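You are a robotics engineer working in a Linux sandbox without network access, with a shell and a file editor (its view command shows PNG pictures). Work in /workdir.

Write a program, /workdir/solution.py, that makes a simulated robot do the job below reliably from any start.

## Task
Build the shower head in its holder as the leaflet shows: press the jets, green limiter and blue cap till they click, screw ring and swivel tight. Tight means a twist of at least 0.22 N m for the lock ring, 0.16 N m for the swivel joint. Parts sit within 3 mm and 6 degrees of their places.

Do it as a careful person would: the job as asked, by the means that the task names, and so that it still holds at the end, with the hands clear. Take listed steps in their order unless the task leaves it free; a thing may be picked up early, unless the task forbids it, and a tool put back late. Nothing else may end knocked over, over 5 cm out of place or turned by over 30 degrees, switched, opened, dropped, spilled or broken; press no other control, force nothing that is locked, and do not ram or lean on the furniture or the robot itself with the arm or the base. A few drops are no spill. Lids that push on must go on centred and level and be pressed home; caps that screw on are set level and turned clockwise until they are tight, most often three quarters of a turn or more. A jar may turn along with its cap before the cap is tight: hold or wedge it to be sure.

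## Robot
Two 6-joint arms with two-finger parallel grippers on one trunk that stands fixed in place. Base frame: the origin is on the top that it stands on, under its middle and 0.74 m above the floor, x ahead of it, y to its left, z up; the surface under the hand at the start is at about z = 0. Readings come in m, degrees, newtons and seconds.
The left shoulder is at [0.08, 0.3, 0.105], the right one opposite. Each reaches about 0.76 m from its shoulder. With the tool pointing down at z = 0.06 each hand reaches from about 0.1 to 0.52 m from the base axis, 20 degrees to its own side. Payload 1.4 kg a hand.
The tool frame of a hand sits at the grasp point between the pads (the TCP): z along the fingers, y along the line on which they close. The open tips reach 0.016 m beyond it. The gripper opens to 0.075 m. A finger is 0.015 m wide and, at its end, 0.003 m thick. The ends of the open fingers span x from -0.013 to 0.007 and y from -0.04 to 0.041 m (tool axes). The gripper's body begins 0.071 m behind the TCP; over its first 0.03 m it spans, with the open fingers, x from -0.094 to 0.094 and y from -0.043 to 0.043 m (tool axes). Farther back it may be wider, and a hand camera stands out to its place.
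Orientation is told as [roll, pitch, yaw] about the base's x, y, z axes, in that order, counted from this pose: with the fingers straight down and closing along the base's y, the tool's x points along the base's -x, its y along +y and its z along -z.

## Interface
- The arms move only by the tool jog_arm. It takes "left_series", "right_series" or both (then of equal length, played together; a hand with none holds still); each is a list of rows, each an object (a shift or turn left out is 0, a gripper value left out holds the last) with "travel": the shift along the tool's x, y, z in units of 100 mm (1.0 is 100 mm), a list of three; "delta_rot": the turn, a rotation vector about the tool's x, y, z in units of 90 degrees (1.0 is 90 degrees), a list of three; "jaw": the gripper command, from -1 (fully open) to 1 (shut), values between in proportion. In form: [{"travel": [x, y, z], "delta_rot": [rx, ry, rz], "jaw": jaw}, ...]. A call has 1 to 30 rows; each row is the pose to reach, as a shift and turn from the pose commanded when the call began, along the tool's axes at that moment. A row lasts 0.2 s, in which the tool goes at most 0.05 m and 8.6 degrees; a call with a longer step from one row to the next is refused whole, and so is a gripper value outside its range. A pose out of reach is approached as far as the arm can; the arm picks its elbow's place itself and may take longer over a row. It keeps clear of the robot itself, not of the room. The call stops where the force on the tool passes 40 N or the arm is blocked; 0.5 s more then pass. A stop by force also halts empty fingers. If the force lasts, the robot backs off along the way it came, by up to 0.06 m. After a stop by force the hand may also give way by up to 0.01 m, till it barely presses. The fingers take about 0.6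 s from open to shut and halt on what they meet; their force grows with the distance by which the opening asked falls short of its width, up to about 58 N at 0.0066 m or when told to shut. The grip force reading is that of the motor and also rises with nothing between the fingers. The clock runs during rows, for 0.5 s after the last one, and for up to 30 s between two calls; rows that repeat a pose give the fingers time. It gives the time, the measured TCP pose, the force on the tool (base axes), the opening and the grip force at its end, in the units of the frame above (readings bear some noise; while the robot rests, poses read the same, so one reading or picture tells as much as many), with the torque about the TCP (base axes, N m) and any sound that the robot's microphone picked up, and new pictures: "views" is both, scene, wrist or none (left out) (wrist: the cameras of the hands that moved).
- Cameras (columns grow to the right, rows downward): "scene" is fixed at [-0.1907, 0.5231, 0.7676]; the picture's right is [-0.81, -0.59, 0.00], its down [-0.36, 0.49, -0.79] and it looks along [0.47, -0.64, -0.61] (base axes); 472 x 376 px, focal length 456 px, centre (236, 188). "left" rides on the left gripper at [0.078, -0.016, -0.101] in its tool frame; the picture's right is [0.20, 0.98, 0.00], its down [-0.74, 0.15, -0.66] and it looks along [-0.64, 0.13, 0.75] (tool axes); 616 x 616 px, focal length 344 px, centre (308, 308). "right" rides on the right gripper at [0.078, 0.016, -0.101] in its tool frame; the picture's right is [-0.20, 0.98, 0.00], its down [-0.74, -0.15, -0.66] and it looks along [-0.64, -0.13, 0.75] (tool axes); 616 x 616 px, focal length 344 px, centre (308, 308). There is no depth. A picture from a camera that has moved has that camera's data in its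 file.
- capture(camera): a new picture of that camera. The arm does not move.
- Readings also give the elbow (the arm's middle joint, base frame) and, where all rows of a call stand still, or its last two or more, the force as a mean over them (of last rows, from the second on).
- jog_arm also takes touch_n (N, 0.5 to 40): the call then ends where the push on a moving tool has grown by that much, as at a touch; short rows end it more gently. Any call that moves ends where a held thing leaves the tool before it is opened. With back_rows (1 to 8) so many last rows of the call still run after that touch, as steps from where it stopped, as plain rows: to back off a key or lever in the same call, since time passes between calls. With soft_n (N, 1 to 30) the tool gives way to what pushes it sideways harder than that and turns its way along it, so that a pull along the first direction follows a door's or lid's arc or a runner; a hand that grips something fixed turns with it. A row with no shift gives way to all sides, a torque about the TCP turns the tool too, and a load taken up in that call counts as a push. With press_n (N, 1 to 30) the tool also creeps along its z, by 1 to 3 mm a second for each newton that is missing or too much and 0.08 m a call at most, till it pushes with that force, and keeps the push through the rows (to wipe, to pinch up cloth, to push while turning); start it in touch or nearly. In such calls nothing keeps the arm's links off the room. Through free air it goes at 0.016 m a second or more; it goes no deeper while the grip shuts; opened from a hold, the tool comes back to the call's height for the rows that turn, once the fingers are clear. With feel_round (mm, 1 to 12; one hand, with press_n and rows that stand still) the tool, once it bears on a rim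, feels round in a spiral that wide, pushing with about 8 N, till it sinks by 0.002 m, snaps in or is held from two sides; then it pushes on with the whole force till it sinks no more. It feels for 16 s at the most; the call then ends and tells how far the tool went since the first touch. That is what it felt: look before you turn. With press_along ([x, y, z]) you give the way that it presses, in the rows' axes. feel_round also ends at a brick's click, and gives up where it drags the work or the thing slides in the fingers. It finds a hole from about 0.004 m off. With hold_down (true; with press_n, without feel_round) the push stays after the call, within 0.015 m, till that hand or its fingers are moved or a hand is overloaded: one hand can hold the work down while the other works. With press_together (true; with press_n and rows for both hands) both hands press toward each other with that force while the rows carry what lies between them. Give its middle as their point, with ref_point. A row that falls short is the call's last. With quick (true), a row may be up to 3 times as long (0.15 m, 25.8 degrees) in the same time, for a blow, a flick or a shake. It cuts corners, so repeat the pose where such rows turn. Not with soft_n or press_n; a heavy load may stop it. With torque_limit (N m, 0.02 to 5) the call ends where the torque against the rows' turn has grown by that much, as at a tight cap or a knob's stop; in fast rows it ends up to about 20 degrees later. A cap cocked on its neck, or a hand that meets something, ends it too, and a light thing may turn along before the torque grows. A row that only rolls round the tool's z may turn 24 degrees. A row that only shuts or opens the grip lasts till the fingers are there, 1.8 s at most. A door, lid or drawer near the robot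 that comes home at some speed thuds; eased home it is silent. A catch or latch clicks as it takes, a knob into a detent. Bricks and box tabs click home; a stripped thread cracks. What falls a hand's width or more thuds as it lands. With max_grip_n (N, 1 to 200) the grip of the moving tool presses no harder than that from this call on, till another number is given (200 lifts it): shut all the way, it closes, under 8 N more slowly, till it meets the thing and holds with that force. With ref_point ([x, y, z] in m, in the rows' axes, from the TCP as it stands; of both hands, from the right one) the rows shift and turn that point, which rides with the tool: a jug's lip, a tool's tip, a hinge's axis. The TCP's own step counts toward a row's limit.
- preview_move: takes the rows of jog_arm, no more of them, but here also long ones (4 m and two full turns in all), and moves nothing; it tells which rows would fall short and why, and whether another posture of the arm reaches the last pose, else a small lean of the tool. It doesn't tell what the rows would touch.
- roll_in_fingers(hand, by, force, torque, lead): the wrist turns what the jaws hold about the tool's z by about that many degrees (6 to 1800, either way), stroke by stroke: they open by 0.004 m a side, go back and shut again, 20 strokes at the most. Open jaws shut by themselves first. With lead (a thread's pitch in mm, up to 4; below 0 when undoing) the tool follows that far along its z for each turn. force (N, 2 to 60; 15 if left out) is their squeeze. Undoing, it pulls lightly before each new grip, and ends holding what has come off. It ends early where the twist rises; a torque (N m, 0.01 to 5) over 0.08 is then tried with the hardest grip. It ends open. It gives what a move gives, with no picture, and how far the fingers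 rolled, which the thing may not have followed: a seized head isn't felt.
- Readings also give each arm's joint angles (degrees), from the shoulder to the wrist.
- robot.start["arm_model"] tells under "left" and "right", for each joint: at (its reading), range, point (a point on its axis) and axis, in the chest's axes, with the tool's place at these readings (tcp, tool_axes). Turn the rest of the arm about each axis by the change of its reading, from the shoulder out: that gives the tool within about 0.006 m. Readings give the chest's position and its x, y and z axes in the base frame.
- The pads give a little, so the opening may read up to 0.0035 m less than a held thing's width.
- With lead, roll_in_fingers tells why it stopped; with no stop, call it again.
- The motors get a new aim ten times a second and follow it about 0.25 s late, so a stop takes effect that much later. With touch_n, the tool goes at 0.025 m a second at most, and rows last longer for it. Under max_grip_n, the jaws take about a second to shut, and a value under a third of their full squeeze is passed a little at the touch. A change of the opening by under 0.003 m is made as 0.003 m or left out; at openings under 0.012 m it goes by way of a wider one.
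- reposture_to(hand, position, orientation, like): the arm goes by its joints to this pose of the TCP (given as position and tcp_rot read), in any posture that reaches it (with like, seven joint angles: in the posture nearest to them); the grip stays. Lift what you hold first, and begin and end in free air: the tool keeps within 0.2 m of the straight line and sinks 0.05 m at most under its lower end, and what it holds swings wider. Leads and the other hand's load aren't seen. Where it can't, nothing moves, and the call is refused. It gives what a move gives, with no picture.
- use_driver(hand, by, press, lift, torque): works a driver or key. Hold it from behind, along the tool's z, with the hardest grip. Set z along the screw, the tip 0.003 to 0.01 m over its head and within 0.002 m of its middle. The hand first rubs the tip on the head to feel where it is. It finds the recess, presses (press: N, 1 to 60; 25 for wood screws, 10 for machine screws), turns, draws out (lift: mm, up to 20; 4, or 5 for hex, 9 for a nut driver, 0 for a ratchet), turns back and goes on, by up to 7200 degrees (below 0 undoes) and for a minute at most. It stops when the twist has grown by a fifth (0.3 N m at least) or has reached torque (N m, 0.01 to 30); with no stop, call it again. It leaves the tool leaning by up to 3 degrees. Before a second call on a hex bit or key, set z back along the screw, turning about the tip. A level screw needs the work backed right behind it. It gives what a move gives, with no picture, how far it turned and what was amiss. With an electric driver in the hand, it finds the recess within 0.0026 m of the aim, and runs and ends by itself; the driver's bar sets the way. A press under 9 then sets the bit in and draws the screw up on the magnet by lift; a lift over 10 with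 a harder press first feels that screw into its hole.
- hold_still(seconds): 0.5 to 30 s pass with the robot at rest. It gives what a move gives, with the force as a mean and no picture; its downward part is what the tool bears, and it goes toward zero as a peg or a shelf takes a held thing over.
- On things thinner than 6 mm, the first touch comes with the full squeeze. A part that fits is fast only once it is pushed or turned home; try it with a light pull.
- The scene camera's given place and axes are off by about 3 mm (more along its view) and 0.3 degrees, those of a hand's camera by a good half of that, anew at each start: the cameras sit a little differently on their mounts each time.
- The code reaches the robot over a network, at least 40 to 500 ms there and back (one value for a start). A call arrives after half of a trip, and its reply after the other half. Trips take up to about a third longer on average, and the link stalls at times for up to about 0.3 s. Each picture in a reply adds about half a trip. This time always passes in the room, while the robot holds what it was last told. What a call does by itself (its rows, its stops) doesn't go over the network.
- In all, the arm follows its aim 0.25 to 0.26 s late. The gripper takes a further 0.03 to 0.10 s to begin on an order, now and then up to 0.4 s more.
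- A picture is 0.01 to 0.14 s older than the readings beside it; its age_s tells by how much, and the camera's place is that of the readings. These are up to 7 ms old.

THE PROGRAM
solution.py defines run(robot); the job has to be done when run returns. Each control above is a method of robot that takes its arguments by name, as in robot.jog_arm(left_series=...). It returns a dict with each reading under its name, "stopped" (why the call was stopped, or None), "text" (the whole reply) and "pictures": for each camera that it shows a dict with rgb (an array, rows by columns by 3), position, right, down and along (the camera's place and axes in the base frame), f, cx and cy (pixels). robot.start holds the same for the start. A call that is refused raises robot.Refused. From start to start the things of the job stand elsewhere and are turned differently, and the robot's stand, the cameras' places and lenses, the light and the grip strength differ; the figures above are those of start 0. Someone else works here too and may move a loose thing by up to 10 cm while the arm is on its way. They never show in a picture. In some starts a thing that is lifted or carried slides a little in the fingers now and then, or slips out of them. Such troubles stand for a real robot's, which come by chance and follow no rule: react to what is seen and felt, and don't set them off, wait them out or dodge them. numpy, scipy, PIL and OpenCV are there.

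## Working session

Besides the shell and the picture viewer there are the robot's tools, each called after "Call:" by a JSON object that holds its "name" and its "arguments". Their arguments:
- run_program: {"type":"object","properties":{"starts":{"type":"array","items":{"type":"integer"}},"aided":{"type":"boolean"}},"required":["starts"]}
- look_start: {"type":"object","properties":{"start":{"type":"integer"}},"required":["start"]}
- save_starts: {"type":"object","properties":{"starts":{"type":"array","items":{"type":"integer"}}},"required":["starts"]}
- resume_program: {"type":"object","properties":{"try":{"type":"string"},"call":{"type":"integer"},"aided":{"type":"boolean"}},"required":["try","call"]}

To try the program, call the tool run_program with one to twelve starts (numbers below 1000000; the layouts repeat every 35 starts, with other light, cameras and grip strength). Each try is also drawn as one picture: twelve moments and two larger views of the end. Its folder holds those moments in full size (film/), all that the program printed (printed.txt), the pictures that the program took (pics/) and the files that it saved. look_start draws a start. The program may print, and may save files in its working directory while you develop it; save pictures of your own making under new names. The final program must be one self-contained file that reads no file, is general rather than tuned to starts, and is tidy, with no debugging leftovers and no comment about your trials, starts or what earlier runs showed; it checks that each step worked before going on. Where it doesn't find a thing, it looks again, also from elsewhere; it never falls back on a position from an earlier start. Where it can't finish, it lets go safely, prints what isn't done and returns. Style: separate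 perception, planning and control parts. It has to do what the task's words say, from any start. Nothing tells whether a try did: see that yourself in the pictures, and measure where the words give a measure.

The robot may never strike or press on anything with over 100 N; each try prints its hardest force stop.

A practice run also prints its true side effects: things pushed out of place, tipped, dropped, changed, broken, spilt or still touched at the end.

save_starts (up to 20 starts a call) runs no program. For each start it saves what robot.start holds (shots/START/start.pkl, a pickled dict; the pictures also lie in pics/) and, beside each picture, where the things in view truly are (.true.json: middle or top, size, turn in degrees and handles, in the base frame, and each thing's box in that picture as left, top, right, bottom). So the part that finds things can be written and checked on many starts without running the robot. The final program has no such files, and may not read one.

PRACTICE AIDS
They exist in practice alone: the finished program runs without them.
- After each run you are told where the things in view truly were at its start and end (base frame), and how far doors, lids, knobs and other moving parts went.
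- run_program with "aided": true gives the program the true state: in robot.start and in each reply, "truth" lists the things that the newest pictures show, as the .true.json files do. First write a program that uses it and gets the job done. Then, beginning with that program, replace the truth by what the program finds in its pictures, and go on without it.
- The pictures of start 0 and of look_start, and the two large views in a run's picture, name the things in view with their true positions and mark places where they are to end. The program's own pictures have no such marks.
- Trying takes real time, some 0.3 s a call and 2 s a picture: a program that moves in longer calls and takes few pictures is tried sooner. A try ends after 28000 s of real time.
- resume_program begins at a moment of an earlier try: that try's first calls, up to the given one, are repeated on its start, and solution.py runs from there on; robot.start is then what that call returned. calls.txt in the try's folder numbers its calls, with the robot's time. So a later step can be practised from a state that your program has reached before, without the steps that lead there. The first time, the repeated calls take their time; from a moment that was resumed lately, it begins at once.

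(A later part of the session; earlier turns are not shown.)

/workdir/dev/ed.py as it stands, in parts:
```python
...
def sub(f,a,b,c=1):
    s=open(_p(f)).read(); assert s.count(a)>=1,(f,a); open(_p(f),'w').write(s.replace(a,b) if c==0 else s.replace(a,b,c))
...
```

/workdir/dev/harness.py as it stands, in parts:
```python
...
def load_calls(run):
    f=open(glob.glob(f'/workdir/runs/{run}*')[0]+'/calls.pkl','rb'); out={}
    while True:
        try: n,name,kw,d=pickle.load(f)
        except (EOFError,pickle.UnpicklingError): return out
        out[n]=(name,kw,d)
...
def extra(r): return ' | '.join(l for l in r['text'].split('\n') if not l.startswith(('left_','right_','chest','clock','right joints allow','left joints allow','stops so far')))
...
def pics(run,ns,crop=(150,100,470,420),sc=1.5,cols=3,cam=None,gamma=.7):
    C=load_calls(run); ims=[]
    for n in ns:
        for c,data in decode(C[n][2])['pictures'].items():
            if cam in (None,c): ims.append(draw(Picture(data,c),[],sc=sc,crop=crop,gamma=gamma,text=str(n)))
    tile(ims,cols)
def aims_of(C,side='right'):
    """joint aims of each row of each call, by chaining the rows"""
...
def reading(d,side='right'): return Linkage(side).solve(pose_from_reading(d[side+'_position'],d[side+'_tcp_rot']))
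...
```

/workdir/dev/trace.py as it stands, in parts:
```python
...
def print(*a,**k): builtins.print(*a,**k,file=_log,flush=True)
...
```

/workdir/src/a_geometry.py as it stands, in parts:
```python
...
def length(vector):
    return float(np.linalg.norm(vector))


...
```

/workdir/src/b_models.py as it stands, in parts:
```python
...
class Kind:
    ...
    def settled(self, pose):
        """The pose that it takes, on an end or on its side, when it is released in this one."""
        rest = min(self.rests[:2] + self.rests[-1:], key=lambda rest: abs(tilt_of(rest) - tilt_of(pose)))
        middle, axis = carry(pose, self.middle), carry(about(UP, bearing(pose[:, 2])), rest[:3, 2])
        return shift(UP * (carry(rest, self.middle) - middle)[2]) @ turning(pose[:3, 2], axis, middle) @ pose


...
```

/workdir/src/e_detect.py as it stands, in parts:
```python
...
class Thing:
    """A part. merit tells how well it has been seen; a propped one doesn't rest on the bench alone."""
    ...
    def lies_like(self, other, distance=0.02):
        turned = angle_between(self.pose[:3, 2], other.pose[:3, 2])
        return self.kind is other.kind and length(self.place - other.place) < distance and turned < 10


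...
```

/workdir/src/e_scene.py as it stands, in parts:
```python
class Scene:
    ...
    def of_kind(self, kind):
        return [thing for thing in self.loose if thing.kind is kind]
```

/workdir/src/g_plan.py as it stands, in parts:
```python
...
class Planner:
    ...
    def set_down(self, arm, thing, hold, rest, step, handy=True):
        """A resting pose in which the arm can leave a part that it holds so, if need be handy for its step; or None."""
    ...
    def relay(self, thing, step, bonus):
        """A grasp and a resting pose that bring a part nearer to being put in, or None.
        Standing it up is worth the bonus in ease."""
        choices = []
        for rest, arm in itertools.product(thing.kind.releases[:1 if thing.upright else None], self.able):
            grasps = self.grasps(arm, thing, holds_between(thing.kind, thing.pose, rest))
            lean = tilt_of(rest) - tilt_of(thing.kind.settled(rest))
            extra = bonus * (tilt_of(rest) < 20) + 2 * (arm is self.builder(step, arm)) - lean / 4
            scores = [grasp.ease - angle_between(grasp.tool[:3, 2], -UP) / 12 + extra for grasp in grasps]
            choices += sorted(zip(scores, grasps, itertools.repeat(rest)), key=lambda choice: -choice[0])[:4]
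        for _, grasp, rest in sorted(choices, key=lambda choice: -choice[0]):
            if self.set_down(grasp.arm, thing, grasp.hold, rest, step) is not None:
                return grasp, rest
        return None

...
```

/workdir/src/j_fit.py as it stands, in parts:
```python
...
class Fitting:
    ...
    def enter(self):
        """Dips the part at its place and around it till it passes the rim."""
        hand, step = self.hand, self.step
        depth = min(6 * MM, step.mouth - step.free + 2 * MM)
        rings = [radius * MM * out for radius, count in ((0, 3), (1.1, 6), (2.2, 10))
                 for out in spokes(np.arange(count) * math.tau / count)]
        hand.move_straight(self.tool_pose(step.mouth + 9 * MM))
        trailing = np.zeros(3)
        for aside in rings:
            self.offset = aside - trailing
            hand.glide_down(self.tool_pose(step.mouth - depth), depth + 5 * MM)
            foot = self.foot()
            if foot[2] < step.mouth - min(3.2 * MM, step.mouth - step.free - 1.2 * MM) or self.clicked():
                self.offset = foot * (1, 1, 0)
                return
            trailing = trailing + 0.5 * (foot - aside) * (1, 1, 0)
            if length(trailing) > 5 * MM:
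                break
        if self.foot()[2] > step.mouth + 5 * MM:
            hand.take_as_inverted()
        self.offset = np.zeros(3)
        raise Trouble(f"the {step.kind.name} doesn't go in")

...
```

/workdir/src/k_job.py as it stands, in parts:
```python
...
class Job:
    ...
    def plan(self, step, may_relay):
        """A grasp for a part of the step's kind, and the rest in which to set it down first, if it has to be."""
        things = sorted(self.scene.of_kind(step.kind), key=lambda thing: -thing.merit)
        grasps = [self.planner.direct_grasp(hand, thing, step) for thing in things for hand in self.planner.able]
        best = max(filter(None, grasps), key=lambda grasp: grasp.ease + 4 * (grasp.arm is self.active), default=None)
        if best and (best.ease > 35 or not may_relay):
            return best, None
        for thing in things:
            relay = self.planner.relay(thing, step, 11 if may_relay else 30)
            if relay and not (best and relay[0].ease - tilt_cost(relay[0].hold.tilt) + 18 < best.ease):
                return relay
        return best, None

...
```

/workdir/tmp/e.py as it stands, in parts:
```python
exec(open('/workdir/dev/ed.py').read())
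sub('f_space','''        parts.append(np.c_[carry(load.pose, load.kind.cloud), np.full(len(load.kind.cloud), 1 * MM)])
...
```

```bash
cd /workdir && ls runs/059_start124 | head; ls runs/059_start124/pics | sed -n '60,110p' | tr '\n' ' '; grep -n "^ *2\(0[89]\|1[0-6]\)" runs/059_start124/calls.txt | cut -c1-260; cat dev/lib.py | head -60
```

```text
calls.pkl
calls.txt
film
film.png
log.txt
pics
printed.txt
solution.py
067_left.png 069_left.json 069_left.png 081_left.json 081_left.png 082_left.json 082_left.png 084_left.json 084_left.png 088_left.json 088_left.png 091_left.json 091_left.png 095_scene.json 095_scene.png 098_left.json 098_left.png 099_left.json 099_left.png 1001_left.json 1001_left.png 1003_left.json 1003_left.png 1004_left.json 1004_left.png 1009_left.json 1009_left.png 100_left.json 100_left.png 1010_left.json 1010_left.png 1011_left.json 1011_left.png 1014_left.json 1014_left.png 1016_left.json 1016_left.png 1017_left.json 1017_left.png 1018_left.json 1018_left.png 1025_left.json 1025_left.png 1028_left.json 1028_left.png 1029_left.json 1029_left.png 1033_left.json 1033_left.png 1035_left.json 1035_left.png 208:208 614.9 s jog_arm
209:209 617.3 s jog_arm
210:210 624.5 s jog_arm
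211:211 626.3 s jog_arm
212:212 627.9 s jog_arm
213:213 630.9 s jog_arm
214:214 634.0 s jog_arm
215:215 635.4 s jog_arm
216:216 637.7 s jog_arm
"""dev loader: executes the source files into one namespace"""
import glob,pickle,sys,os,time,json
for _f in sorted(glob.glob('/workdir/src/*.py')): exec(compile(open(_f).read(),_f,'exec'))
np.set_printoptions(suppress=True,linewidth=200,precision=2)
def draw(pic,items,sc=3,crop='auto',gamma=0.7,text=None,pad=12):
    im=cv2.resize((255*pic.rgb[:,:,::-1]**gamma).astype(np.uint8),None,fx=sc,fy=sc,interpolation=cv2.INTER_CUBIC); U=[]
    for it in items:
        t=Trace(pic,*it)
        if not t.count: continue
        off,cl=t.offsets(2); U.append(t.pixels)
        for uv,o,c in zip(t.pixels,off,cl):
            cv2.circle(im,tuple(np.rint(((uv+.5)*sc-.5)*4).astype(int)),5,(0,255,0) if abs(o)<.7 and c>.3 else (0,0,255),-1,cv2.LINE_AA,2)
    if isinstance(crop,str) and U:
        u=np.vstack(U); lo=np.maximum(u.min(0)-pad,0)*sc; hi=(u.max(0)+pad)*sc; im=im[int(lo[1]):int(hi[1]),int(lo[0]):int(hi[0])]
    elif crop is not None and not isinstance(crop,str): im=im[int(crop[1]*sc):int(crop[3]*sc),int(crop[0]*sc):int(crop[2]*sc)]
    im=np.ascontiguousarray(im[::-1,::-1] if pic.size[0]==616 else im)
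    if text: cv2.putText(im,text,(4,18),0,0.6,(0,255,255),2)
    return im
def tile(ims,cols,size=None,name='a',texts=None):
    if size: ims=[cv2.resize(i,None,fx=size/max(i.shape[:2]),fy=size/max(i.shape[:2]),interpolation=cv2.INTER_AREA) for i in ims]
    if texts:
        for i,t in zip(ims,texts): cv2.putText(i,str(t),(4,14),0,0.5,(0,255,255),1,cv2.LINE_AA)
    H=max(i.shape[0] for i in ims);W=max(i.shape[1] for i in ims)
    ims=[np.pad(i,((0,H-i.shape[0]),(0,W-i.shape[1]),(0,0))) for i in ims]
    while len(ims)%cols: ims.append(ims[0]*0)
    cv2.imwrite(f'/workdir/tmp/{name}.png',np.vstack([np.hstack(ims[i:i+cols]) for i in range(0,len(ims),cols)]))
def bundle(make,dims,free,obs,rounds=4,reach=2.5,dsd=1.0):
    """obs: list of (picture, pose, prior, screens); dims in mm"""
    dims=dict(dims); poses=[o[1] for o in obs]
    for it in range(rounds):
        body=make(dims); pert=[make({**dims,k:dims[k]+1e-4}) for k in free]; D=[]
        for (pic,T0,Pr,scr),T in zip(obs,poses):
            t=Trace(pic,body,T,scr); off,cl=t.offsets(reach); J=t.jacobian(); eye=inverse(T)[:3,3]; n=len(body.outline(eye).points); cols=[]
            for b in pert:
                P=b.outline(eye).points
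                cols.append(((P[t.index]-t.own)*J[:,:3]).sum(1)/1e-4 if len(P)==n else np.zeros(t.count))
            D.append((off,cl,J,np.stack(cols,1),Pr,untwist(inverse(T0)@T)))
        xs=[np.zeros(6) for _ in obs]; d=np.zeros(len(free))
        for s in np.geomspace(reach*.7,.45,7):
            A=np.eye(len(free))/dsd**2; g=np.zeros(len(free)); keep=[]
            for (off,cl,J,Jd,Pr,e),x in zip(D,xs):
                r=off-J@x-Jd@d; w=cl/(1+(r/s)**2)**2
                Hi=np.linalg.inv(J.T@(J*w[:,None])+Pr); B=J.T@(Jd*w[:,None]); gp=J.T@(w*off)-Pr@e
                A+=Jd.T@(Jd*w[:,None])-B.T@Hi@B; g+=Jd.T@(w*off)-B.T@Hi@gp; keep.append((Hi,B,gp))
            d=np.linalg.solve(A,g); xs=[Hi@(gp-B@d) for Hi,B,gp in keep]
        for k,dd in zip(free,d): dims[k]=float(dims[k]+dd)
        poses=[T@twist(x) for T,x in zip(poses,xs)]
    return dims,poses,dict(zip(free,np.sqrt(np.diag(np.linalg.inv(A))).round(2).tolist()))
def plot(series,W=520,H=270,title='',x=None):
    im=np.full((H,W,3),255,np.uint8); lo=min(np.min(s) for s in series); hi=max(np.max(s) for s in series)+1e-9
    step=10**math.floor(math.log10((hi-lo)/2.5)); step*=5 if (hi-lo)/step>20 else 2 if (hi-lo)/step>10 else 1
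    Y_=lambda v:int(H-8-(v-lo)/(hi-lo)*(H-24))
    for v in np.arange(math.ceil(lo/step)*step,hi,step): cv2.line(im,(0,Y_(v)),(W,Y_(v)),(215,215,215)); cv2.putText(im,f'{v:.3g}',(0,Y_(v)),0,.35,(0,0,0),1,cv2.LINE_AA)
    for s,c in zip(series,[(200,0,0),(0,0,220),(0,150,0),(0,140,220),(150,0,150),(0,0,0)]):
        xs=np.arange(len(s)) if x is None else np.array(x); pts=[(int(30+(W-35)*(a-xs.min())/(np.ptp(xs)+1e-9)),Y_(v)) for a,v in zip(xs,s)]
        cv2.polylines(im,[np.array(pts)],False,c,1,cv2.LINE_AA)
        for p in pts: cv2.circle(im,p,1,c,-1)
    cv2.putText(im,title,(W//2,12),0,.45,(0,0,0),1,cv2.LINE_AA); return im
```

```bash
cd /workdir && export OMP_NUM_THREADS=1 && cat > tmp/i124.py <<'EOF'
exec(open('/workdir/dev/harness.py').read())
C=load_calls('059_start124'); A=aims_of(C,'left')
for n in range(210,217):
    name,kw,d=C[n]
    print(n,name,len(kw.get('left_series',[])),'F',d['left_contact_force'],'T',d['left_torque'],'pos',d['left_position'],extra(d)[:100])
    print('   aim',A[n][0],'->',A[n][-1]); print('   read',reading(d,'left'),' diff',A[n][-1]-reading(d,'left'))
for r in A[213]: print(r)
pics('059_start124',[210,211],crop=(100,100,520,520),sc=1.3,cols=2)
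EOF
python3 tmp/i124.py
```

```text
210 jog_arm 25 F [-1.2, 2.0, -0.9] T [-0.04, -0.02, 0.02] pos [0.3207, -0.0468, 0.0772] 
   aim [25.03 13.89 97.16 66.27 89.68 -2.41] -> [  58.13   32.41   74.75   72.03   90.18 -107.09]
   read [  58.3    32.01   74.3    72.06   89.17 -107.48]  diff [-0.17  0.4   0.45 -0.03  1.01  0.39]
211 jog_arm 2 F [0.3, -1.3, 1.0] T [0.01, 0.04, 0.02] pos [0.3232, -0.047, 0.0786] 
   aim [  57.48   31.08   75.42   71.34   90.02 -108.2 ] -> [  57.48   31.08   75.42   71.34   90.02 -108.2 ]
   read [  58.02   31.98   74.07   71.92   89.15 -107.56]  diff [-0.54 -0.9   1.35 -0.57  0.87 -0.64]
212 jog_arm 2 F [-1.2, 0.9, 0.5] T [0.04, -0.01, 0.01] pos [0.3238, -0.0484, 0.0663] 
   aim [  57.58   31.08   76.17   70.1    89.69 -108.1 ] -> [  57.41   32.86   77.76   68.71   89.82 -108.27]
   read [  58.08   32.46   76.14   69.34   89.23 -107.81]  diff [-0.67  0.4   1.62 -0.63  0.58 -0.46]
213 jog_arm 11 F [0.2, 0.7, 3.9] T [0.03, 0.05, -0.04] pos [0.3195, -0.0507, 0.0523] 
   aim [  57.17   31.3    77.3    69.03   90.07 -108.51] -> [  58.32   33.36   80.41   65.56   88.84 -107.37]
   read [  58.54   32.77   78.76   66.46   88.73 -107.53]  diff [-0.22  0.59  1.65 -0.9   0.1   0.15]
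214 jog_arm 11 F [1.0, 0.6, 3.4] T [0.02, 0.08, -0.04] pos [0.3216, -0.0461, 0.0522] 
   aim [  56.58   30.8    78.11   68.75   90.07 -109.09] -> [  57.74   32.87   81.21   65.28   88.84 -107.96]
   read [  57.97   32.45   79.26   66.61   88.72 -107.9 ]  diff [-0.22  0.41  1.95 -1.33  0.12 -0.05]
215 jog_arm 3 F [-0.6, 0.4, -1.1] T [-0.03, 0.01, -0.01] pos [0.3246, -0.045, 0.0772] 
   aim [  57.59   31.46   77.34   68.87   89.39 -107.96] -> [  57.38   31.15   74.29   72.44   89.82 -107.96]
   read [  57.66   32.33   73.77   72.44   89.   -108.02]  diff [-0.28 -1.18  0.53  0.    0.82  0.07]
216 jog_arm 7 F [-1.9, 3.3, -1.5] T [-0.04, 0.0, 0.02] pos [0.3254, -0.0466, 0.1303] 
   aim [  57.38   31.59   71.76   74.49   89.82 -107.96] -> [  57.32   33.73   60.88   84.66   89.82 -108.54]
   read [  57.66   33.71   59.49   85.25   88.96 -108.22]  diff [-0.34  0.02  1.39 -0.59  0.85 -0.32]
[  57.17   31.3    77.3    69.03   90.07 -108.51]
[  57.17   31.3    77.3    69.03   90.07 -108.51]
[  57.86   32.26   78.02   68.32   89.33 -107.83]
[  58.12   32.69   78.31   68.05   89.03 -107.57]
[  58.3    32.97   78.49   67.86   88.84 -107.4 ]
[  58.3    32.97   78.49   67.86   88.84 -107.4 ]
[  58.3    33.04   78.89   67.4    88.84 -107.39]
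[  58.31   33.12   79.28   66.94   88.84 -107.39]
[  58.31   33.19   79.66   66.47   88.84 -107.38]
[  58.32   33.27   80.04   66.02   88.84 -107.38]
[  58.32   33.36   80.41   65.56   88.84 -107.37]
```

View /workdir/tmp/a.png

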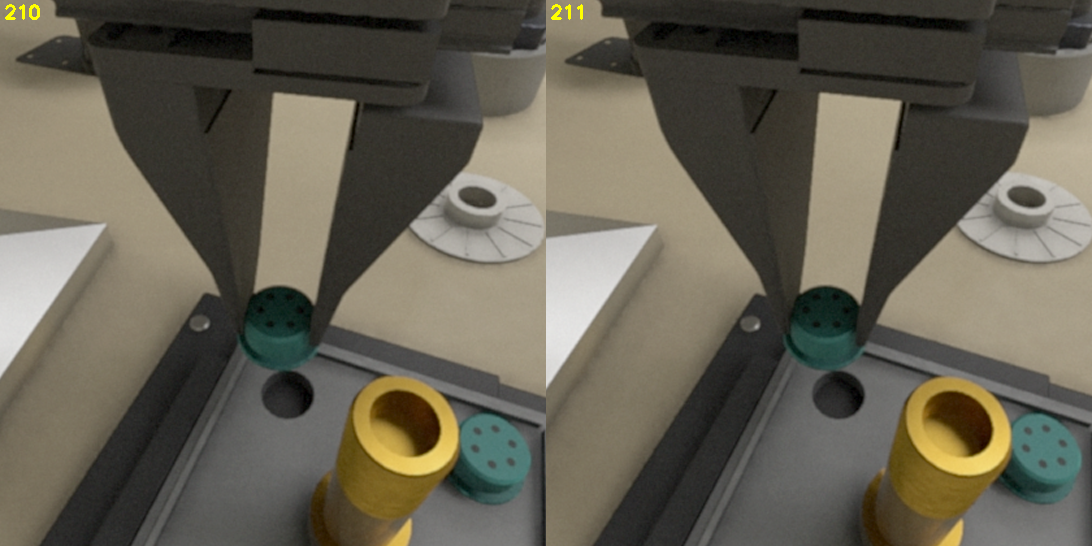

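```bash
cd /workdir && grep -h "Trying again" runs/05[3-9]_*/printed.txt | sed 's/[0-9]//g' | sort | uniq -c | sort -rn; python3 - <<'EOF'
import glob,re,numpy as np
L=[]
for f in glob.glob('/workdir/runs/05[0-9]_*/log.txt'):
    for l in open(f):
        if ' enter ' in l:
            v=[np.array(list(map(float,m.split()))) for m in re.findall(r'\(([^)]*)\)',l)]
            if v: L.append((np.hypot(*v[0][:2]),len(v),f.split('/')[3],l.strip()[:150]))
a=np.array([x[0] for x in L]); print(len(a),np.percentile(a,[50,75,90,97,99,100]))
print(np.bincount([x[1] for x in L]))
for x in sorted(L)[::-1][:16]: print(x[2],x[3])
EOF
```

```text
      5 Trying again: the lock ring slipped out of the fingers.
      4 Trying again: the jet has been moved.
      2 Trying again: the swivel isn't where it was seen.
      2 Trying again: the filter can't be put in as it is held.
      1 Trying again: the robot keeps the right arm from where it was sent.
      1 Trying again: the lock ring has been moved.
      1 Trying again: the lock ring doesn't get tight.
      1 Trying again: the jet isn't where it was seen.
      1 Trying again: the jet can't be put in as it is held.
699 [ 0.89442719  1.36014705  1.83956388  3.70892195  5.68952815 65.74024642]
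[  0 531  77  26  11  11   5   2   4   1   1   2   1   0   2   2   1   3
   1  18]
054_start80 #147 enter (-2.3 -65.7 6.1)
059_start124 #239 enter (-5.8 -8.4 -0.9)
059_start124 #214 enter (-4.7 -8.2 -1.5) (-2.7 -3.5 -1.5)
059_start124 #266 enter (-4.8 -7.6 -1.6) (-3.6 -4.5 -1.6)
059_start120 #249 enter (-3.1 7.7 -0.7) (-0.8 2.7 -0.7)
054_start80 #551 enter (5.3 -4.6 10.7) (3.6 -3.3 10.8)
054_start77 #428 enter (-5.4 -2.7 -0.9) (-1.5 -2.4 -7.7)
054_start77 #407 enter (-5.0 -2.7 -0.9) (-3.5 -0.9 -1.5) (-0.2 -2.0 -2.3)
054_start73 #112 enter (-5.4 1.7 -0.1) (-4.0 0.0 -0.1) (1.0 0.6 -5.5)
059_start124 #349 enter (-2.2 5.2 -0.8) (-1.1 2.4 -0.8) (-0.6 1.1 -0.6) (0.6 0.3 -3.4)
054_start80 #328 enter (4.0 -3.8 10.9) (-2.8 -1.2 10.9) (-1.2 -3.1 10.8) (-1.6 -0.7 10.9) (-0.6 1.0 10.7) (-0.3 1.8 10.7) (-0.9 2.7 10.8) (-1.2 1.3 10.8) (2.7 -4.
054_start80 #454 enter (2.2 -4.5 -7.2)
054_start77 #447 enter (-3.5 -3.5 2.0) (-1.2 -1.3 -1.5) (-2.7 -1.0 -1.5) (0.8 -1.0 -3.1)
054_start81 #519 enter (-0.6 -4.8 -1.0) (-0.4 -4.4 -4.7)
054_start80 #527 enter (2.5 -3.9 -8.3)
054_start81 #561 enter (-2.2 -4.0 0.6) (-3.9 -3.9 1.2) (-0.9 -0.0 -12.8)
```

```bash
cd /workdir && awk '/^#29[0-9] /,/^#500 /' runs/059_start120/log.txt | grep -v "load (" | cut -c1-190 | head -70
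```

```text
#295 put_down (-209 167 15) now jet(-202 169 12)40/104 T(-207 174 13)/103 [4s]
#295 plan jet (-202 169 12) T(-207 174 13)/103 tilt0 104 by right tilt 102 w 27 ease 25.2 relay to 104 [64s]
#301 close_on (6.2 -0.0 12.4) ax(-56.0 0.0) q0.88/79 w 0.0252
#308 put_down (-209 167 15) now jet(-202 170 12)39/104 T(-206 174 13)/103 [4s]
#308 plan jet (-202 170 12) T(-206 174 13)/103 tilt0 104 by right tilt 102 w 27 ease 25.2 relay to 104 [62s]
#316 close_on (6.7 -0.0 11.5) ax(-56.0 0.0) q0.89/79 w 0.0252
#323 put_down (-209 167 15) now jet(-203 172 13)40/104 T(-208 176 13)/104 [4s]
#323 plan jet (-39 -30 30)P T(-36 -30 27)/29 tilt0 25 by right tilt 10 w 22 ease 43.3 direct
#324 hover_over REPLAN [4s]
#324 plan jet (-203 172 13) T(-208 176 13)/104 tilt0 104 by right tilt 102 w 27 ease 25.1 relay to 104 [73s]
#332 close_on (6.1 -0.0 11.5) ax(-56.0 0.0) q0.88/80 w 0.0249
#339 put_down (-209 167 15) now jet(-201 168 13)39/104 T(-206 172 13)/104 [4s]
#339 plan jet (-201 168 13) T(-206 172 13)/104 tilt0 104 by right tilt 102 w 27 ease 25.2 relay to 104 [69s]
#345 close_on (6.4 0.0 12.1) ax(-56.0 -0.0) q0.89/81 w 0.0255
#352 put_down (-209 167 15) now jet(-204 173 12)39/104 T(-209 178 13)/104 [4s]
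#352 plan jet (-204 173 12) T(-209 178 13)/104 tilt0 104 by right tilt 102 w 27 ease 25.0 relay to 104 [39s]
#363 close_on (5.9 0.0 11.7) ax(-56.1 -0.0) q0.89/80 w 0.0252
#370 put_down (-209 167 15) now jet(-202 169 12)39/104 T(-206 174 13)/103 [4s]
#370 plan jet (-202 169 12) T(-206 174 13)/103 tilt0 104 by right tilt 102 w 27 ease 25.2 relay to 104 [74s]
#377 close_on (7.0 0.0 11.5) ax(-56.0 -0.0) q0.90/79 w 0.0252
#384 put_down (-209 167 15) now jet(-202 168 12)40/104 T(-207 173 13)/103 [4s]
#384 plan jet (-202 168 12) T(-207 173 13)/103 tilt0 104 by right tilt 102 w 27 ease 25.2 relay to 104 [57s]
#390 close_on (5.8 0.0 11.3) ax(-56.1 -0.0) q0.91/80 w 0.0252
#397 put_down (-209 167 15) now jet(-203 169 12)40/104 T(-208 174 13)/103
#397 plan jet (-203 169 12) T(-208 174 13)/103 tilt0 104 by right tilt 102 w 27 ease 25.2 relay to 104 [57s]
#409 close_on (5.8 -0.0 11.7) ax(-56.1 0.0) q0.91/81 w 0.0252
#416 put_down (-209 167 15) now jet(-202 168 12)40/104 T(-207 173 13)/103 [3s]
#416 plan jet (-202 168 12) T(-207 173 13)/103 tilt0 104 by right tilt 102 w 27 ease 25.2 relay to 104 [52s]
#423 close_on (7.0 -0.0 11.9) ax(-56.0 0.0) q0.88/81 w 0.0252
#430 put_down (-209 167 15) now jet(-200 169 12)40/104 T(-206 174 13)/103 [4s]
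#430 plan jet (-200 169 12) T(-206 174 13)/103 tilt0 104 by right tilt 102 w 27 ease 25.2 relay to 104 [52s]
#437 close_on (6.5 0.0 11.0) ax(-56.1 -0.0) q0.89/80 w 0.0252
#444 put_down (-209 167 15) now jet(-203 170 13)40/104 T(-207 174 13)/103 [4s]
#444 plan jet (-203 170 13) T(-207 174 13)/103 tilt0 104 by right tilt 102 w 27 ease 25.1 relay to 104 [63s]
#450 close_on (6.3 0.0 12.5) ax(-56.0 -0.0) q0.90/79 w 0.0252
#457 put_down (-209 167 15) now jet(-203 169 12)39/104 T(-207 174 13)/103 [4s]
Trying again: the jet couldn't be brought to hand.
#458 plan jet (-203 169 12) T(-207 174 13)/103 tilt0 104 by right tilt 102 w 27 ease 25.2 relay to 104
#466 close_on (6.4 0.0 12.0) ax(-56.0 -0.0) q0.88/79 w 0.0252
#473 put_down (-209 167 15) now jet(-202 169 12)40/104 T(-207 174 13)/103 [4s]
#473 plan jet (-202 169 12) T(-207 174 13)/103 tilt0 104 by right tilt 102 w 27 ease 25.2 relay to 104 [69s]
#480 close_on (6.5 0.0 12.1) ax(-56.0 -0.0) q0.90/81 w 0.0252
#487 put_down (-209 167 15) now jet(-202 169 13)40/104 T(-206 174 13)/103 [3s]
#487 plan jet (-202 169 13) T(-206 174 13)/103 tilt0 104 by right tilt 102 w 27 ease 25.2 relay to 104 [71s]
#495 close_on (7.9 0.0 11.4) ax(-56.1 -0.0) q0.90/82 w 0.0252
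#501 put_down (-209 167 15) now jet(-202 169 13)40/104 T(-206 174 13)/103
#501 plan jet (-202 169 13) T(-206 174 13)/103 tilt0 104 by right tilt 102 w 27 ease 25.2 relay to 104 [67s]
#508 close_on (7.0 0.0 12.4) ax(-56.0 -0.0) q0.90/82 w 0.0252
#515 put_down (-209 167 15) now jet(-203 169 12)40/104 T(-207 173 13)/103
#515 plan jet (-203 169 12) T(-207 173 13)/103 tilt0 104 by right tilt 102 w 27 ease 25.2 relay to 104 [54s]
#522 close_on (7.1 -0.0 12.2) ax(-56.0 0.0) q0.87/80 w 0.0252
#529 put_down (-209 167 15) now jet(-202 169 12)40/104 T(-207 174 13)/103 [4s]
#529 plan jet (-202 169 12) T(-207 174 13)/103 tilt0 104 by right tilt 102 w 27 ease 25.2 relay to 104 [56s]
#535 close_on (6.3 -0.0 11.9) ax(-56.0 0.0) q0.90/80 w 0.0252
#542 put_down (-209 167 15) now jet(-203 170 13)39/104 T(-208 174 13)/103 [4s]
#542 plan jet (-203 170 13) T(-208 174 13)/103 tilt0 104 by right tilt 102 w 27 ease 25.2 relay to 104 [62s]
#548 close_on (7.8 0.0 12.5) ax(-56.0 -0.0) q0.90/81 w 0.0252
#555 put_down (-209 167 15) now jet(-203 169 12)40/104 T(-207 174 13)/103 [4s]
#555 plan jet (-203 169 12) T(-207 174 13)/103 tilt0 104 by right tilt 102 w 27 ease 25.2 relay to 104 [73s]
#562 close_on (7.8 0.0 11.5) ax(-56.0 -0.0) q0.89/81 w 0.0249
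#569 put_down (-209 167 15) now jet(-204 173 13)40/104 T(-208 178 13)/104 [4s]
#569 plan jet (-204 173 13) T(-208 178 13)/104 tilt0 104 by right tilt 102 w 27 ease 25.0 relay to 104 [47s]
#577 close_on (7.7 0.0 12.1) ax(-56.0 -0.0) q0.91/81 w 0.0252
#584 put_down (-209 167 15) now jet(-202 169 12)39/104 T(-207 174 13)/103 [4s]
#584 plan jet (-38 -30 30)P T(-36 -30 27)/29 tilt0 23 by right tilt 30 w 22 ease 45.0 direct
#594 close_on (9.6 -0.0 29.1) ax(-27.3 0.0) q0.86/60 w 0.0206
#596 sight_mark holder q0.67/276 guide q0.72/187 mark (-0.3 -1.6 -0.1) plate (-0.0 -0.1) 0.0
#597 line_up yaw 24 stroke 0 ease 25.1
#603 enter (-1.8 -0.3 -0.1) (0.1 0.5 -1.1) (-0.5 -1.0 -0.7) (0.5 0.4 -1.0) (1.0 2.6 -5.1)
#609 push False F [0.9, 0.3, 17.4] (-4.1 1.6 -3.2)
```

```bash
cd /workdir && cat src/e_scene.py; grep -n "class Thing" -A48 src/*.py | cut -d- -f3- | head -70
```

```text
class Scene:
    """What is known of the bench: the holder with what is built on it, the leaflet, and the loose parts.

    upset holds the kinds of which a part may have fallen.
    """

    CELL = 0.015

    def __init__(self):
        self.holder = self.leaflet = self.cells = self.unseen = None
        self.loose, self.built, self.upset, self.palettes, self.plate = [], [], set(), {}, np.eye(4)
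        self.leaflet_doubt = spread((12, 12, 0.1), (0.1, 0.1, 2))

    def settle(self, holder, leaflet):
        """Takes the fixtures' poses, and lays a grid of cells over the bench."""
        self.holder = holder if carry(inverse(holder), leaflet[:3, 3])[0] > 0 else holder @ about(UP, 180)
        self.leaflet = leaflet
        xs, ys = np.meshgrid(*(np.arange(low, high, self.CELL) for low, high in zip(BENCH_LOW, BENCH_HIGH)))
        self.cells = carry(self.holder, np.c_[xs.ravel(), ys.ravel(), np.zeros(xs.size)])
        self.unseen = np.ones(xs.shape, bool)

    def masks(self, picture):
        if picture.camera not in self.palettes:
            self.palettes[picture.camera] = Palette(picture)
        if picture.masks is None:
            picture.masks = self.palettes[picture.camera].masks(picture)
        return picture.masks

    def screens(self):
        """The bodies that may hide something, with their poses."""
        return [(HOLDER, self.holder), (LEAFLET, self.leaflet), *((part.kind.body, part.pose) for part in self.built)]

    def fixtures(self, colour="pale"):
        """The solids of what isn't loose, with their poses: all, or those that may pass for a vivid colour."""
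        built = [(part.kind.hull, part.pose) for part in self.built
                 if colour == "pale" or part.kind.colour in (colour, "brass")]
        return [(HOLDER_SOLIDS * (colour == "pale") + STEM_HULL + WALLS, self.holder),
                (LEAFLET.solids, self.leaflet), *built]

    def way_out(self, kind, pose, way, margin=-1.5 * MM):
        """How far a part has to go in a direction to be clear of the holder and of what is built on it."""
        work = [(HOLDER, HOLDER_SOLIDS + STEM_HULL, self.holder)]
        work += [(part.kind.body, part.kind.hull, part.pose) for part in self.built]
        spans, distance = [], 0.0
        for body, hull, at in work:
            within = inverse(at) @ pose
            spans += crossings(hull, carry(within, kind.body.edges.points), way @ at[:3, :3], margin)
            spans += crossings(kind.hull, carry(inverse(within), body.edges.points), -way @ pose[:3, :3], margin)
        enters, leaves = np.hstack(spans)
        while (inside := (enters < distance) & (distance < leaves)).any():
            distance = leaves[inside].max()
        return distance

    def over_bench(self, points, margin=0.0):
        flat = carry(inverse(self.holder), points)[..., :2]
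        return ((flat > BENCH_LOW + margin) & (flat < BENCH_HIGH - margin)).all(-1)

    def in_sight(self, eye, spots, balls, held=(), colour="pale"):
        """Whether spots of the bench can be seen past the fixtures, the robot and what it holds."""
        clear = self.over_bench(spots) & (spots[:, 2] < 2 * self.CELL)
        for solids, pose in self.fixtures(colour) + [(thing.kind.hull, thing.pose) for thing in held]:
            back = inverse(pose)
            clear[clear] = ~blocked(solids, carry(back, eye), carry(back, spots[clear]), 4 * MM)
        rays, offsets = spots[clear] - eye, balls[:, :3] - eye
        along = (rays / np.linalg.norm(rays, axis=1, keepdims=True)) @ offsets.T
        clear[clear] = ((offsets ** 2).sum(1) - along.clip(0) ** 2 > (balls[:, 3] + 6 * MM) ** 2).all(1)
        return clear

    def clear_view(self, picture, balls, held, colour="pale"):
        """The mask of the pixels in which a loose part of this colour would stand out."""
        columns, rows = picture.size // 4
        spots = picture.on_level(np.stack(np.meshgrid(range(columns), range(rows)), -1).reshape(-1, 2) * 4 + 1.5)
        clear = self.in_sight(picture.pose[:3, 3], spots, balls, held, colour).reshape(rows, columns)
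        return cv2.resize(clear.astype(np.uint8), picture.size, interpolation=cv2.INTER_NEAREST) & ~picture.covered

    def cells_shown(self, picture, camera, balls, held=()):
        """Which cells of the bench such a picture shows well, all round, from a camera pose."""
        points = carry(inverse(camera), self.cells)
        shown = picture.shows(points) & (np.linalg.norm(points, axis=1) < min(0.62, 2.4 * camera[2, 3]))
        shown[shown] = self.in_sight(camera[:3, 3], self.cells[shown], balls, held)
        return cv2.erode(shown.reshape(self.unseen.shape).astype(np.uint8), np.ones((3, 3), np.uint8)) > 0

    def refine_leaflet(self, picture):
        match = locate(picture, LEAFLET, self.leaflet, self.leaflet_doubt + picture.doubt(self.leaflet))
        if match.quality > 0.45 and match.count > 40:
            information = np.linalg.inv(np.eye(6) + match.information @ picture.doubt(self.leaflet)) @ match.information
            seen = picture.pose @ match.pose
            self.leaflet = stance(seen[:3, 3] * (1, 1, 0), bearing(seen[:, 0]))
            self.leaflet_doubt = np.linalg.inv(np.linalg.inv(self.leaflet_doubt) + information)

    def update(self, picture, balls, held=()):
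        """Forgets the parts whose places the picture shows bare, and notes the parts that it shows."""
        masks, clear = self.masks(picture), self.clear_view(picture, balls, held)
        self.unseen &= ~self.cells_shown(picture, picture.pose, balls, held)
        for thing in self.loose[:]:
            if self.share(picture, thing, "bench", clear) > 0.75:
                self.loose.remove(thing)
        for colour in dict.fromkeys(kind.colour for kind in KINDS):
            kinds = [kind for kind in KINDS if kind.colour == colour]
            view = self.clear_view(picture, balls, held, colour) if self.upset.intersection(kinds) else clear
            mask = masks[colour] & view
            if colour == "pale":
                mask = cv2.morphologyEx(mask, cv2.MORPH_OPEN, np.ones((3, 3), np.uint8))
                mask = cv2.morphologyEx(mask, cv2.MORPH_CLOSE, np.ones((5, 5), np.uint8))
            for pixels in blobs(mask, 60 if colour == "pale" else 20):
                patch = Patch(picture, pixels, view)
                guesses = [guess for kind in kinds for guess in self.guesses(patch, kind)]
                thing = patch.explain(guesses, self.screens(), self.loose)
                if thing and thing.merit > 1:
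                    self.note(thing)

    def guesses(self, patch, kind):
        """How a part may lie to show as this patch. One that may have fallen may lie on the holder, too."""
        if kind not in self.upset:
            return [guess for rest in kind.usual_rests for guess in patch.resting(kind, rest)]
        guesses = [guess for rest in kind.rests[:2 if kind.reversible else None]
                   for guess in patch.resting(kind, rest, 30) if self.way_out(kind, guess.pose, UP) < 2 * MM]
        spots = patch.picture.on_level(np.tile(patch.middle, (3, 1)), np.array([[0.01], [0.04], [0.07]]))
        near = (np.abs(carry(inverse(self.holder), spots)[:, :2]) < np.add((0.08, 0.095), kind.radius)).all(1).any()
        propped = patch.propped(kind, self.way_out) if near and patch.area > 150 else []
        return guesses + [guess for guess in propped if self.way_out(kind, guess.pose, UP, 4 * MM) > 0]

    def share(self, picture, thing, colour, clear):
        """The share of a thing's outline that has this colour; nothing if too little of it is in view."""
        if carry(inverse(picture.pose), thing.place)[2] < 0.03:
            return 0.0
        outline = silhouette(picture, thing.kind, thing.pose)
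        inside = (fill_hull(np.zeros(clear.shape, np.uint8), outline) & clear) > 0
        if inside.sum() < max(0.4 * cv2.contourArea(cv2.convexHull(outline.astype(np.float32))), 25):
            return 0.0
        return self.masks(picture)[colour][inside].mean()

    def note(self, thing):
        """Adds a sighting unless a better one holds its place. A piece of a large part may look like a small one."""
        rivals = [other for other in self.loose if other.kind.colour == thing.kind.colour
                  and length(other.place - thing.place) < max(0.8 * (other.kind.radius + thing.kind.radius), 0.024)]
        if all(thing.merit > 0.8 * other.merit * (other.kind.radius / thing.kind.radius) ** 1.5 for other in rivals):
            if thing.kind.reversible and any(other.pose[:3, 2] @ thing.pose[:3, 2] < -0.5 for other in rivals):
                thing.pose = thing.pose @ about(Y, 180, thing.kind.middle)
            self.loose = [other for other in self.loose if other not in rivals] + [thing]

    def forget(self, thing):
        self.loose = [other for other in self.loose if other is not thing]

    def of_kind(self, kind):
        return [thing for thing in self.loose if thing.kind is kind]
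src/e_detect.py:90:class Thing:
    """A part. merit tells how well it has been seen; a propped one doesn't rest on the bench alone."""

    def __init__(self, kind, pose, merit=0.0, propped=False):
        self.kind, self.pose, self.merit, self.propped = kind, pose, merit, propped

    def doubt(self, millimetres, degrees):
        """The covariance of its pose if it may have slid and turned by so much."""
        if self.propped:
            return spread(1.5 * millimetres, degrees)
        turn = np.kron(np.eye(2), self.pose[:3, :3])
        return turn.T @ spread((millimetres, millimetres, 0.2), (0.3, 0.3, degrees)) @ turn

    @property
    def place(self):
        return carry(self.pose, self.kind.middle)

    @property
    def upright(self):
        return self.pose[2, 2] > 0.9

    def lies_like(self, other, distance=0.02):
        turned = angle_between(self.pose[:3, 2], other.pose[:3, 2])
        return self.kind is other.kind and length(self.place - other.place) < distance and turned < 10


def silhouette(picture, kind, pose):
    """The pixels around a part's own colour. The lower faces of chrome parts mirror the bench."""
    points = carry(pose, kind.body.edges.points if kind.chrome else kind.cloud)
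    if kind.chrome:
        points = points[points[:, 2] > points[:, 2].min() + 0.31 * np.ptp(points[:, 2])]
    return picture.pixels(carry(inverse(picture.pose), points))


class Patch:
    """A patch of one colour in a picture, to be explained by a part."""

    def __init__(self, picture, pixels, clear):
        self.picture, pad = picture, 10 + np.ptp(pixels, axis=0).max() // 2
        self.corner, end = np.maximum(pixels.min(0) - pad, 0), pixels.max(0) + pad
        self.clear = clear[self.corner[1]:end[1], self.corner[0]:end[0]]
        self.mask = self.drawn(pixels)
        self.area, self.middle = self.mask.sum(), self.centroid(self.mask)
        around = cv2.dilate(self.mask, np.ones((7, 7), np.uint8)) > self.mask
        self.whole = self.clear[around].mean() ** 3

    def drawn(self, pixels):
        return fill_hull(np.zeros(self.clear.shape, np.uint8), pixels - self.corner) & self.clear
```

```bash
cd /workdir && rm -f dev/inject.json && mkdir -p old/v15 && cp src/*.py old/v15/ && python3 - <<'EOF'
exec(open('dev/ed.py').read())
sub('j_fit',"if length(trailing) > 5 * MM:","if length(trailing) > 12 * MM:")
sub('g_plan',"""            if self.set_down(grasp.arm, thing, grasp.hold, rest, step) is not None:
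                return grasp, rest""","""            pose = self.set_down(grasp.arm, thing, grasp.hold, rest, step)
            if pose is not None and (thing.upright or not thing.lies_like(Thing(thing.kind, thing.kind.settled(pose)))):
                return grasp, rest""")
sub('k_job',"""        things = sorted(self.scene.of_kind(step.kind), key=lambda thing: -thing.merit)
        grasps""","""        things = sorted(self.scene.of_kind(step.kind), key=lambda thing: (not thing.propped, -thing.merit))
        grasps""")
EOF
cat dev/ed.py; awk 'length>120{print FILENAME": "FNR}' src/*.py; diff -r old/v15 src; grep -n "F2[0-9]\|F3[0-9]" runs/059_start114/log.txt runs/059_start122/log.txt | head
```

```text
def _p(f): return f'/workdir/src/{f}.py' if '/' not in f else f
def sub(f,a,b,c=1):
    s=open(_p(f)).read(); assert s.count(a)>=1,(f,a); open(_p(f),'w').write(s.replace(a,b) if c==0 else s.replace(a,b,c))
def span(f,a,b,new):
    s=open(_p(f)).read(); i=s.index(a); j=s.index(b,i) if b else len(s); open(_p(f),'w').write(s[:i]+new+s[j:])
diff -r old/v15/g_plan.py src/g_plan.py
372c372,373
<             if self.set_down(grasp.arm, thing, grasp.hold, rest, step) is not None:
---
>             pose = self.set_down(grasp.arm, thing, grasp.hold, rest, step)
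>             if pose is not None and (thing.upright or not thing.lies_like(Thing(thing.kind, thing.kind.settled(pose)))):
diff -r old/v15/j_fit.py src/j_fit.py
137c137
<             if length(trailing) > 5 * MM:
---
>             if length(trailing) > 12 * MM:
diff -r old/v15/k_job.py src/k_job.py
88c88
<         things = sorted(self.scene.of_kind(step.kind), key=lambda thing: -thing.merit)
---
>         things = sorted(self.scene.of_kind(step.kind), key=lambda thing: (not thing.propped, -thing.merit))
```

```bash
cd /workdir && cat dev/check.py; sed -n '/^#14[0-9] /,/^#16[0-9] /p' runs/059_start114/log.txt | cut -c1-170 | head -30; echo; awk '/^#10[0-9] /,/^#13[0-9] /' runs/059_start122/log.txt | cut -c1-170 | head -30
```

```text
"""dev: summary of runs with signs of unplanned contact, from the aided truth"""
import sys,glob,pickle,re,os,numpy as np
def calls(d):
    f=open(d+'/calls.pkl','rb')
    while True:
        try: yield pickle.load(f)
        except Exception: return
HOME={'water spreader':41,'back shell':44,'lock ring':74,'flow limiter':96,'swivel joint':111,'grit filter':137,'dust cap':142}
for d in sorted(glob.glob(f'/workdir/runs/{sys.argv[1]}*'),key=lambda s:(s[:18],len(s),s)):
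    if not os.path.exists(d+'/calls.pkl'): continue
    plate=None; notes=[]; known=[]; last={}; worst=0; lastjets=[]; fmax=(0,0); hands=[]
    for n,name,kw,r in calls(d):
        for side in('left','right'):
            if side+'_position' in r: hands.append((n,np.array(r[side+'_position']),r[side+'_width']))
            if side+'_contact_force' in r: fmax=max(fmax,(round(float(np.linalg.norm(r[side+'_contact_force']))),n))
        if not r.get('pictures'): continue
        for t in r.get('truth') or []:
            c=np.array(t['centre'])
            if t['name']=='shower face plate':
                plate=c if plate is None else plate
                if (np.abs(c-plate).max()>.0025 or t.get('tilt',0)>1) and not any('PLATE' in x for x in notes): notes.append(f"#{n} PLATE {np.round((c-plate)*1e3)} {t.get('tilt')}")
            elif t['name']=='leaflet':
                if 'leaf' in last and np.abs(last['leaf']-c).max()>.0015: notes.append(f'#{n} LEAFLET {np.round((c-last["leaf"])*1e3)}')
                last['leaf']=c
            elif t['name']=='jet insert':
                if plate is not None and np.abs(c-plate)[:2].max()<.05 and .02<c[2]<.03 and np.linalg.norm((c-plate)[:2])>.04: last[('jet',tuple(np.round((c-plate)[:2]/.034*.7)))]=c[2]
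            else:
                k=t['name']
                if k in last and c[2]<.03 and last[k][1][2]<.03:
                    n0,c0=last[k]; mv=np.linalg.norm(c-c0)
                    gripped=any(m>=n0-8 and w<.039 and np.linalg.norm((p-c0)[:2])<.045 and p[2]<.09 for m,p,w in hands)
                    if mv>.0025 and not gripped: notes.append(f'#{n0}-{n} {k.split()[-1]} moved {mv*1e3:.0f}')
                last[k]=(n,c)
    off=[f'{k}@{last[k][1][2]*1e3:.0f}' for k,z in HOME.items() if k in last and abs(last[k][1][2]*1e3-z)>.6]+[f'jet@{z}' for k,z in last.items() if k[0]=='jet' and z>.0235]
    log=open(d+'/log.txt').read()
    tr=[re.sub(r'^the ','',x) for x in re.findall(r'Trying again: (.*)\.',log)]
    tr=[f'{x}×{tr.count(x)}' if tr.count(x)>1 else x for x in dict.fromkeys(tr)]
    print(os.path.basename(d),'OK' if 'is built' in log else 'FAIL','F%d#%d'%fmax,'last seen off:'*bool(off),*off,'|',*notes,'|','; '.join(tr).replace(' out of the fingers',''),'TRACEBACK'*('Traceback' in log))
#147 close_on (-18.9 0.0 20.9) ax(52.4 -0.0) q0.92/73 w 0.0203
#148   load (-19.6 -0.0 20.3) ax(52.3 -0.1) d(-0.7 -0.0 -0.6) 0.2deg q0.99/32 0.99 w 0.0203
#149   load (-19.4 -0.1 20.1) ax(52.3 -0.2) d(0.1 -0.0 -0.2) 0.1deg q0.98/32 0.98 w 0.0203
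#153 put_down (-228 172 2) now jet(-215 178 12)36/58 T(-204 172 13)/58 [4s]
#153 plan jet (-215 178 12) T(-204 172 13)/58 tilt0 58 by left tilt -48 w 22 ease 24.8 relay to 0
#158 close_on (-15.1 0.0 24.3) ax(42.7 -0.0) q0.93/66 w 0.0203
#159   load (-15.6 -0.0 23.8) ax(42.5 -0.1) d(-0.5 -0.0 -0.5) 0.3deg q0.99/27 0.99 w 0.0203
#160   load (-15.4 -0.1 23.4) ax(42.6 -0.2) d(0.2 -0.1 -0.4) 0.1deg q0.99/27 0.99 w 0.0203

#100 push True F [0.4, -0.4, 15.3] (-2.0 0.6 -4.6)
#104 sight_mark holder q0.68/314 guide q0.72/229 mark (-1.3 -0.9 0.1) plate (-0.1 -0.1) 0.0
#104 in_place jet True fast True h 0.1 q0.80/51 shown 1.00 T(-34 33 23)/0
#104 plan jet (-168 106 10) T(-167 105 10)/180 tilt0 180 by right tilt -150 w 27 ease 26.5 relay to 104 [12s]
#113 close_on (-3.1 -0.0 8.3) ax(28.5 0.0) q0.86/92 w 0.0253
#114   load (-4.3 -0.1 8.2) ax(28.2 0.3) d(-1.2 -0.1 -0.1) 0.5deg q0.98/64 0.98 w 0.0253
#115   load (-4.1 -0.1 8.1) ax(27.9 0.3) d(0.1 -0.0 -0.1) 0.3deg q0.96/63 0.96 w 0.0253
#119 put_down (-209 17 15) now jet(-170 32 10)33/180 T(-170 31 10)/180 [3s]
#119 plan jet (-170 32 10) T(-170 31 10)/180 tilt0 180 by right tilt -150 w 27 ease 27.0 relay to 104 [10s]
#125 close_on (-4.5 0.0 8.2) ax(28.4 -0.0) q0.88/91 w 0.0253
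#126   load (-5.9 -0.1 7.8) ax(28.0 0.2) d(-1.3 -0.1 -0.4) 0.5deg q0.98/67 0.98 w 0.0253
#127   load (-5.7 -0.1 7.7) ax(27.7 0.2) d(0.1 -0.0 -0.1) 0.3deg q0.96/65 0.96 w 0.0253
#131 put_down (-209 17 15) now jet(-196 11 13)31/104 T(-195 10 13)/104 [3s]
```

```bash
cd /workdir && export OMP_NUM_THREADS=1 && cat > tmp/i122.py <<'EOF'
exec(open('/workdir/dev/harness.py').read())
for run,ns,side in (('059_start122',range(114,120),'right'),('059_start114',range(148,154),'left')):
    C=load_calls(run); A=aims_of(C,side)
    for n in ns:
        name,kw,d=C[n]
        if side+'_series' not in kw: print(n,name,list(kw)); continue
        print(n,name,len(kw.get(side+'_series',[])),'F',d[side+'_contact_force'],'T',d[side+'_torque'],'pos',d[side+'_position'],d[side+'_tcp_rot'],extra(d)[:100])
        print('   read',reading(d,side),' diff',A[n][-1]-reading(d,side))
EOF
python3 tmp/i122.py
```

```text
114 jog_arm 8 F [0.4, -0.3, -1.5] T [0.02, 0.01, -0.02] pos [0.1859, 0.0071, 0.0836] [-3.8, -33.5, 74.9] 
   read [ 68.55  -6.56 123.95  28.92  90.28  -5.29]  diff [-0.17 -0.71 -0.81  0.7  -0.21 -0.11]
115 jog_arm 23 F [-1.2, 0.6, 0.3] T [-0.01, -0.01, -0.01] pos [0.1289, -0.0762, 0.0726] [-4.5, 48.9, -160.1] 
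   read [113.54 -13.06 150.25  40.14 139.   -89.62]  diff [ 0.36  0.75  0.52 -0.75 -0.21 -0.05]
116 jog_arm 11 F [-2.2, -7.3, 24.0] T [-0.98, 2.62, 0.7] pos [0.128, -0.0748, 0.0491] [-4.2, 51.2, -159.8] 
   read [114.55  -6.12 153.45  31.39 141.31 -88.28]  diff [-0.34  2.35  1.99 -4.89 -2.28 -0.08]
117 jog_arm 2 F [0.1, -0.4, 2.5] T [-0.08, 0.21, 0.04] pos [0.1283, -0.0741, 0.0511] [-4.6, 51.4, -160.1] 
   read [114.45  -6.52 153.35  31.5  141.53 -88.47]  diff [ 0.1   0.39  0.1  -0.11 -0.22  0.19]
118 jog_arm 2 F [-1.3, -4.5, 8.7] T [-0.21, 1.12, 0.56] pos [0.1299, -0.0773, 0.0528] [-2.4, 51.8, -158.4] 
   read [114.53  -6.69 153.21  33.32 141.84 -88.31]  diff [ 0.02  0.56  0.23 -1.93 -0.53  0.03]
119 jog_arm 8 F [-0.1, -0.8, -1.2] T [0.03, -0.03, 0.03] pos [0.1325, -0.0794, 0.1023] [-1.7, 51.8, -158.1] 
   read [114.02 -15.95 146.42  49.48 141.82 -88.73]  diff [-0.15 -0.52 -0.64  0.31 -0.51 -0.31]
148 jog_arm 8 F [0.0, -0.1, -1.7] T [-0.01, -0.05, -0.03] pos [0.5716, 0.2958, 0.0642] [1.2, -36.8, 19.6] 
   read [  3.6   32.73  80.62  32.54 104.78  19.04]  diff [-0.28 -1.08 -0.67  0.51  0.13  0.  ]
149 jog_arm 23 F [0.8, 0.5, -0.4] T [0.01, -0.04, -0.04] pos [0.0831, 0.1156, 0.0642] [2.2, 49.5, 40.4] 
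   read [ 32.03  -3.46 146.79  58.95  44.54  61.98]  diff [-0.04 -0.16  0.28  0.79 -0.72  0.18]
150 jog_arm 11 F [5.6, 5.5, 22.2] T [1.84, -1.81, -0.29] pos [0.0876, 0.1126, 0.0371] [2.3, 49.7, 41.4] 
   read [ 31.74   2.9  149.13  49.84  44.14  62.73]  diff [ 0.5   2.64  1.86 -3.44 -0.41 -0.31]
151 jog_arm 2 F [0.7, -0.2, 1.3] T [0.07, -0.05, -0.05] pos [0.0875, 0.113, 0.038] [2.7, 49.8, 41.9] 
   read [ 31.58   2.77 149.11  50.25  44.11  62.76]  diff [ 0.16  0.13  0.02 -0.4   0.03 -0.03]
152 jog_arm 2 F [-0.1, 0.3, -0.2] T [-0.01, 0.01, 0.0] pos [0.0878, 0.1129, 0.0382] [2.6, 49.8, 41.8] 
   read [ 31.55   2.78 149.03  50.31  44.11  62.68]  diff [ 0.19  0.13  0.1  -0.47  0.03  0.04]
153 jog_arm 8 F [0.0, 0.0, -1.4] T [-0.05, -0.02, 0.02] pos [0.0886, 0.1145, 0.0875] [2.2, 49.8, 41.7] 
   read [ 30.86  -6.78 143.4   65.74  44.22  62.  ]  diff [-0.16 -0.4  -0.83  0.8   0.44 -0.09]
```

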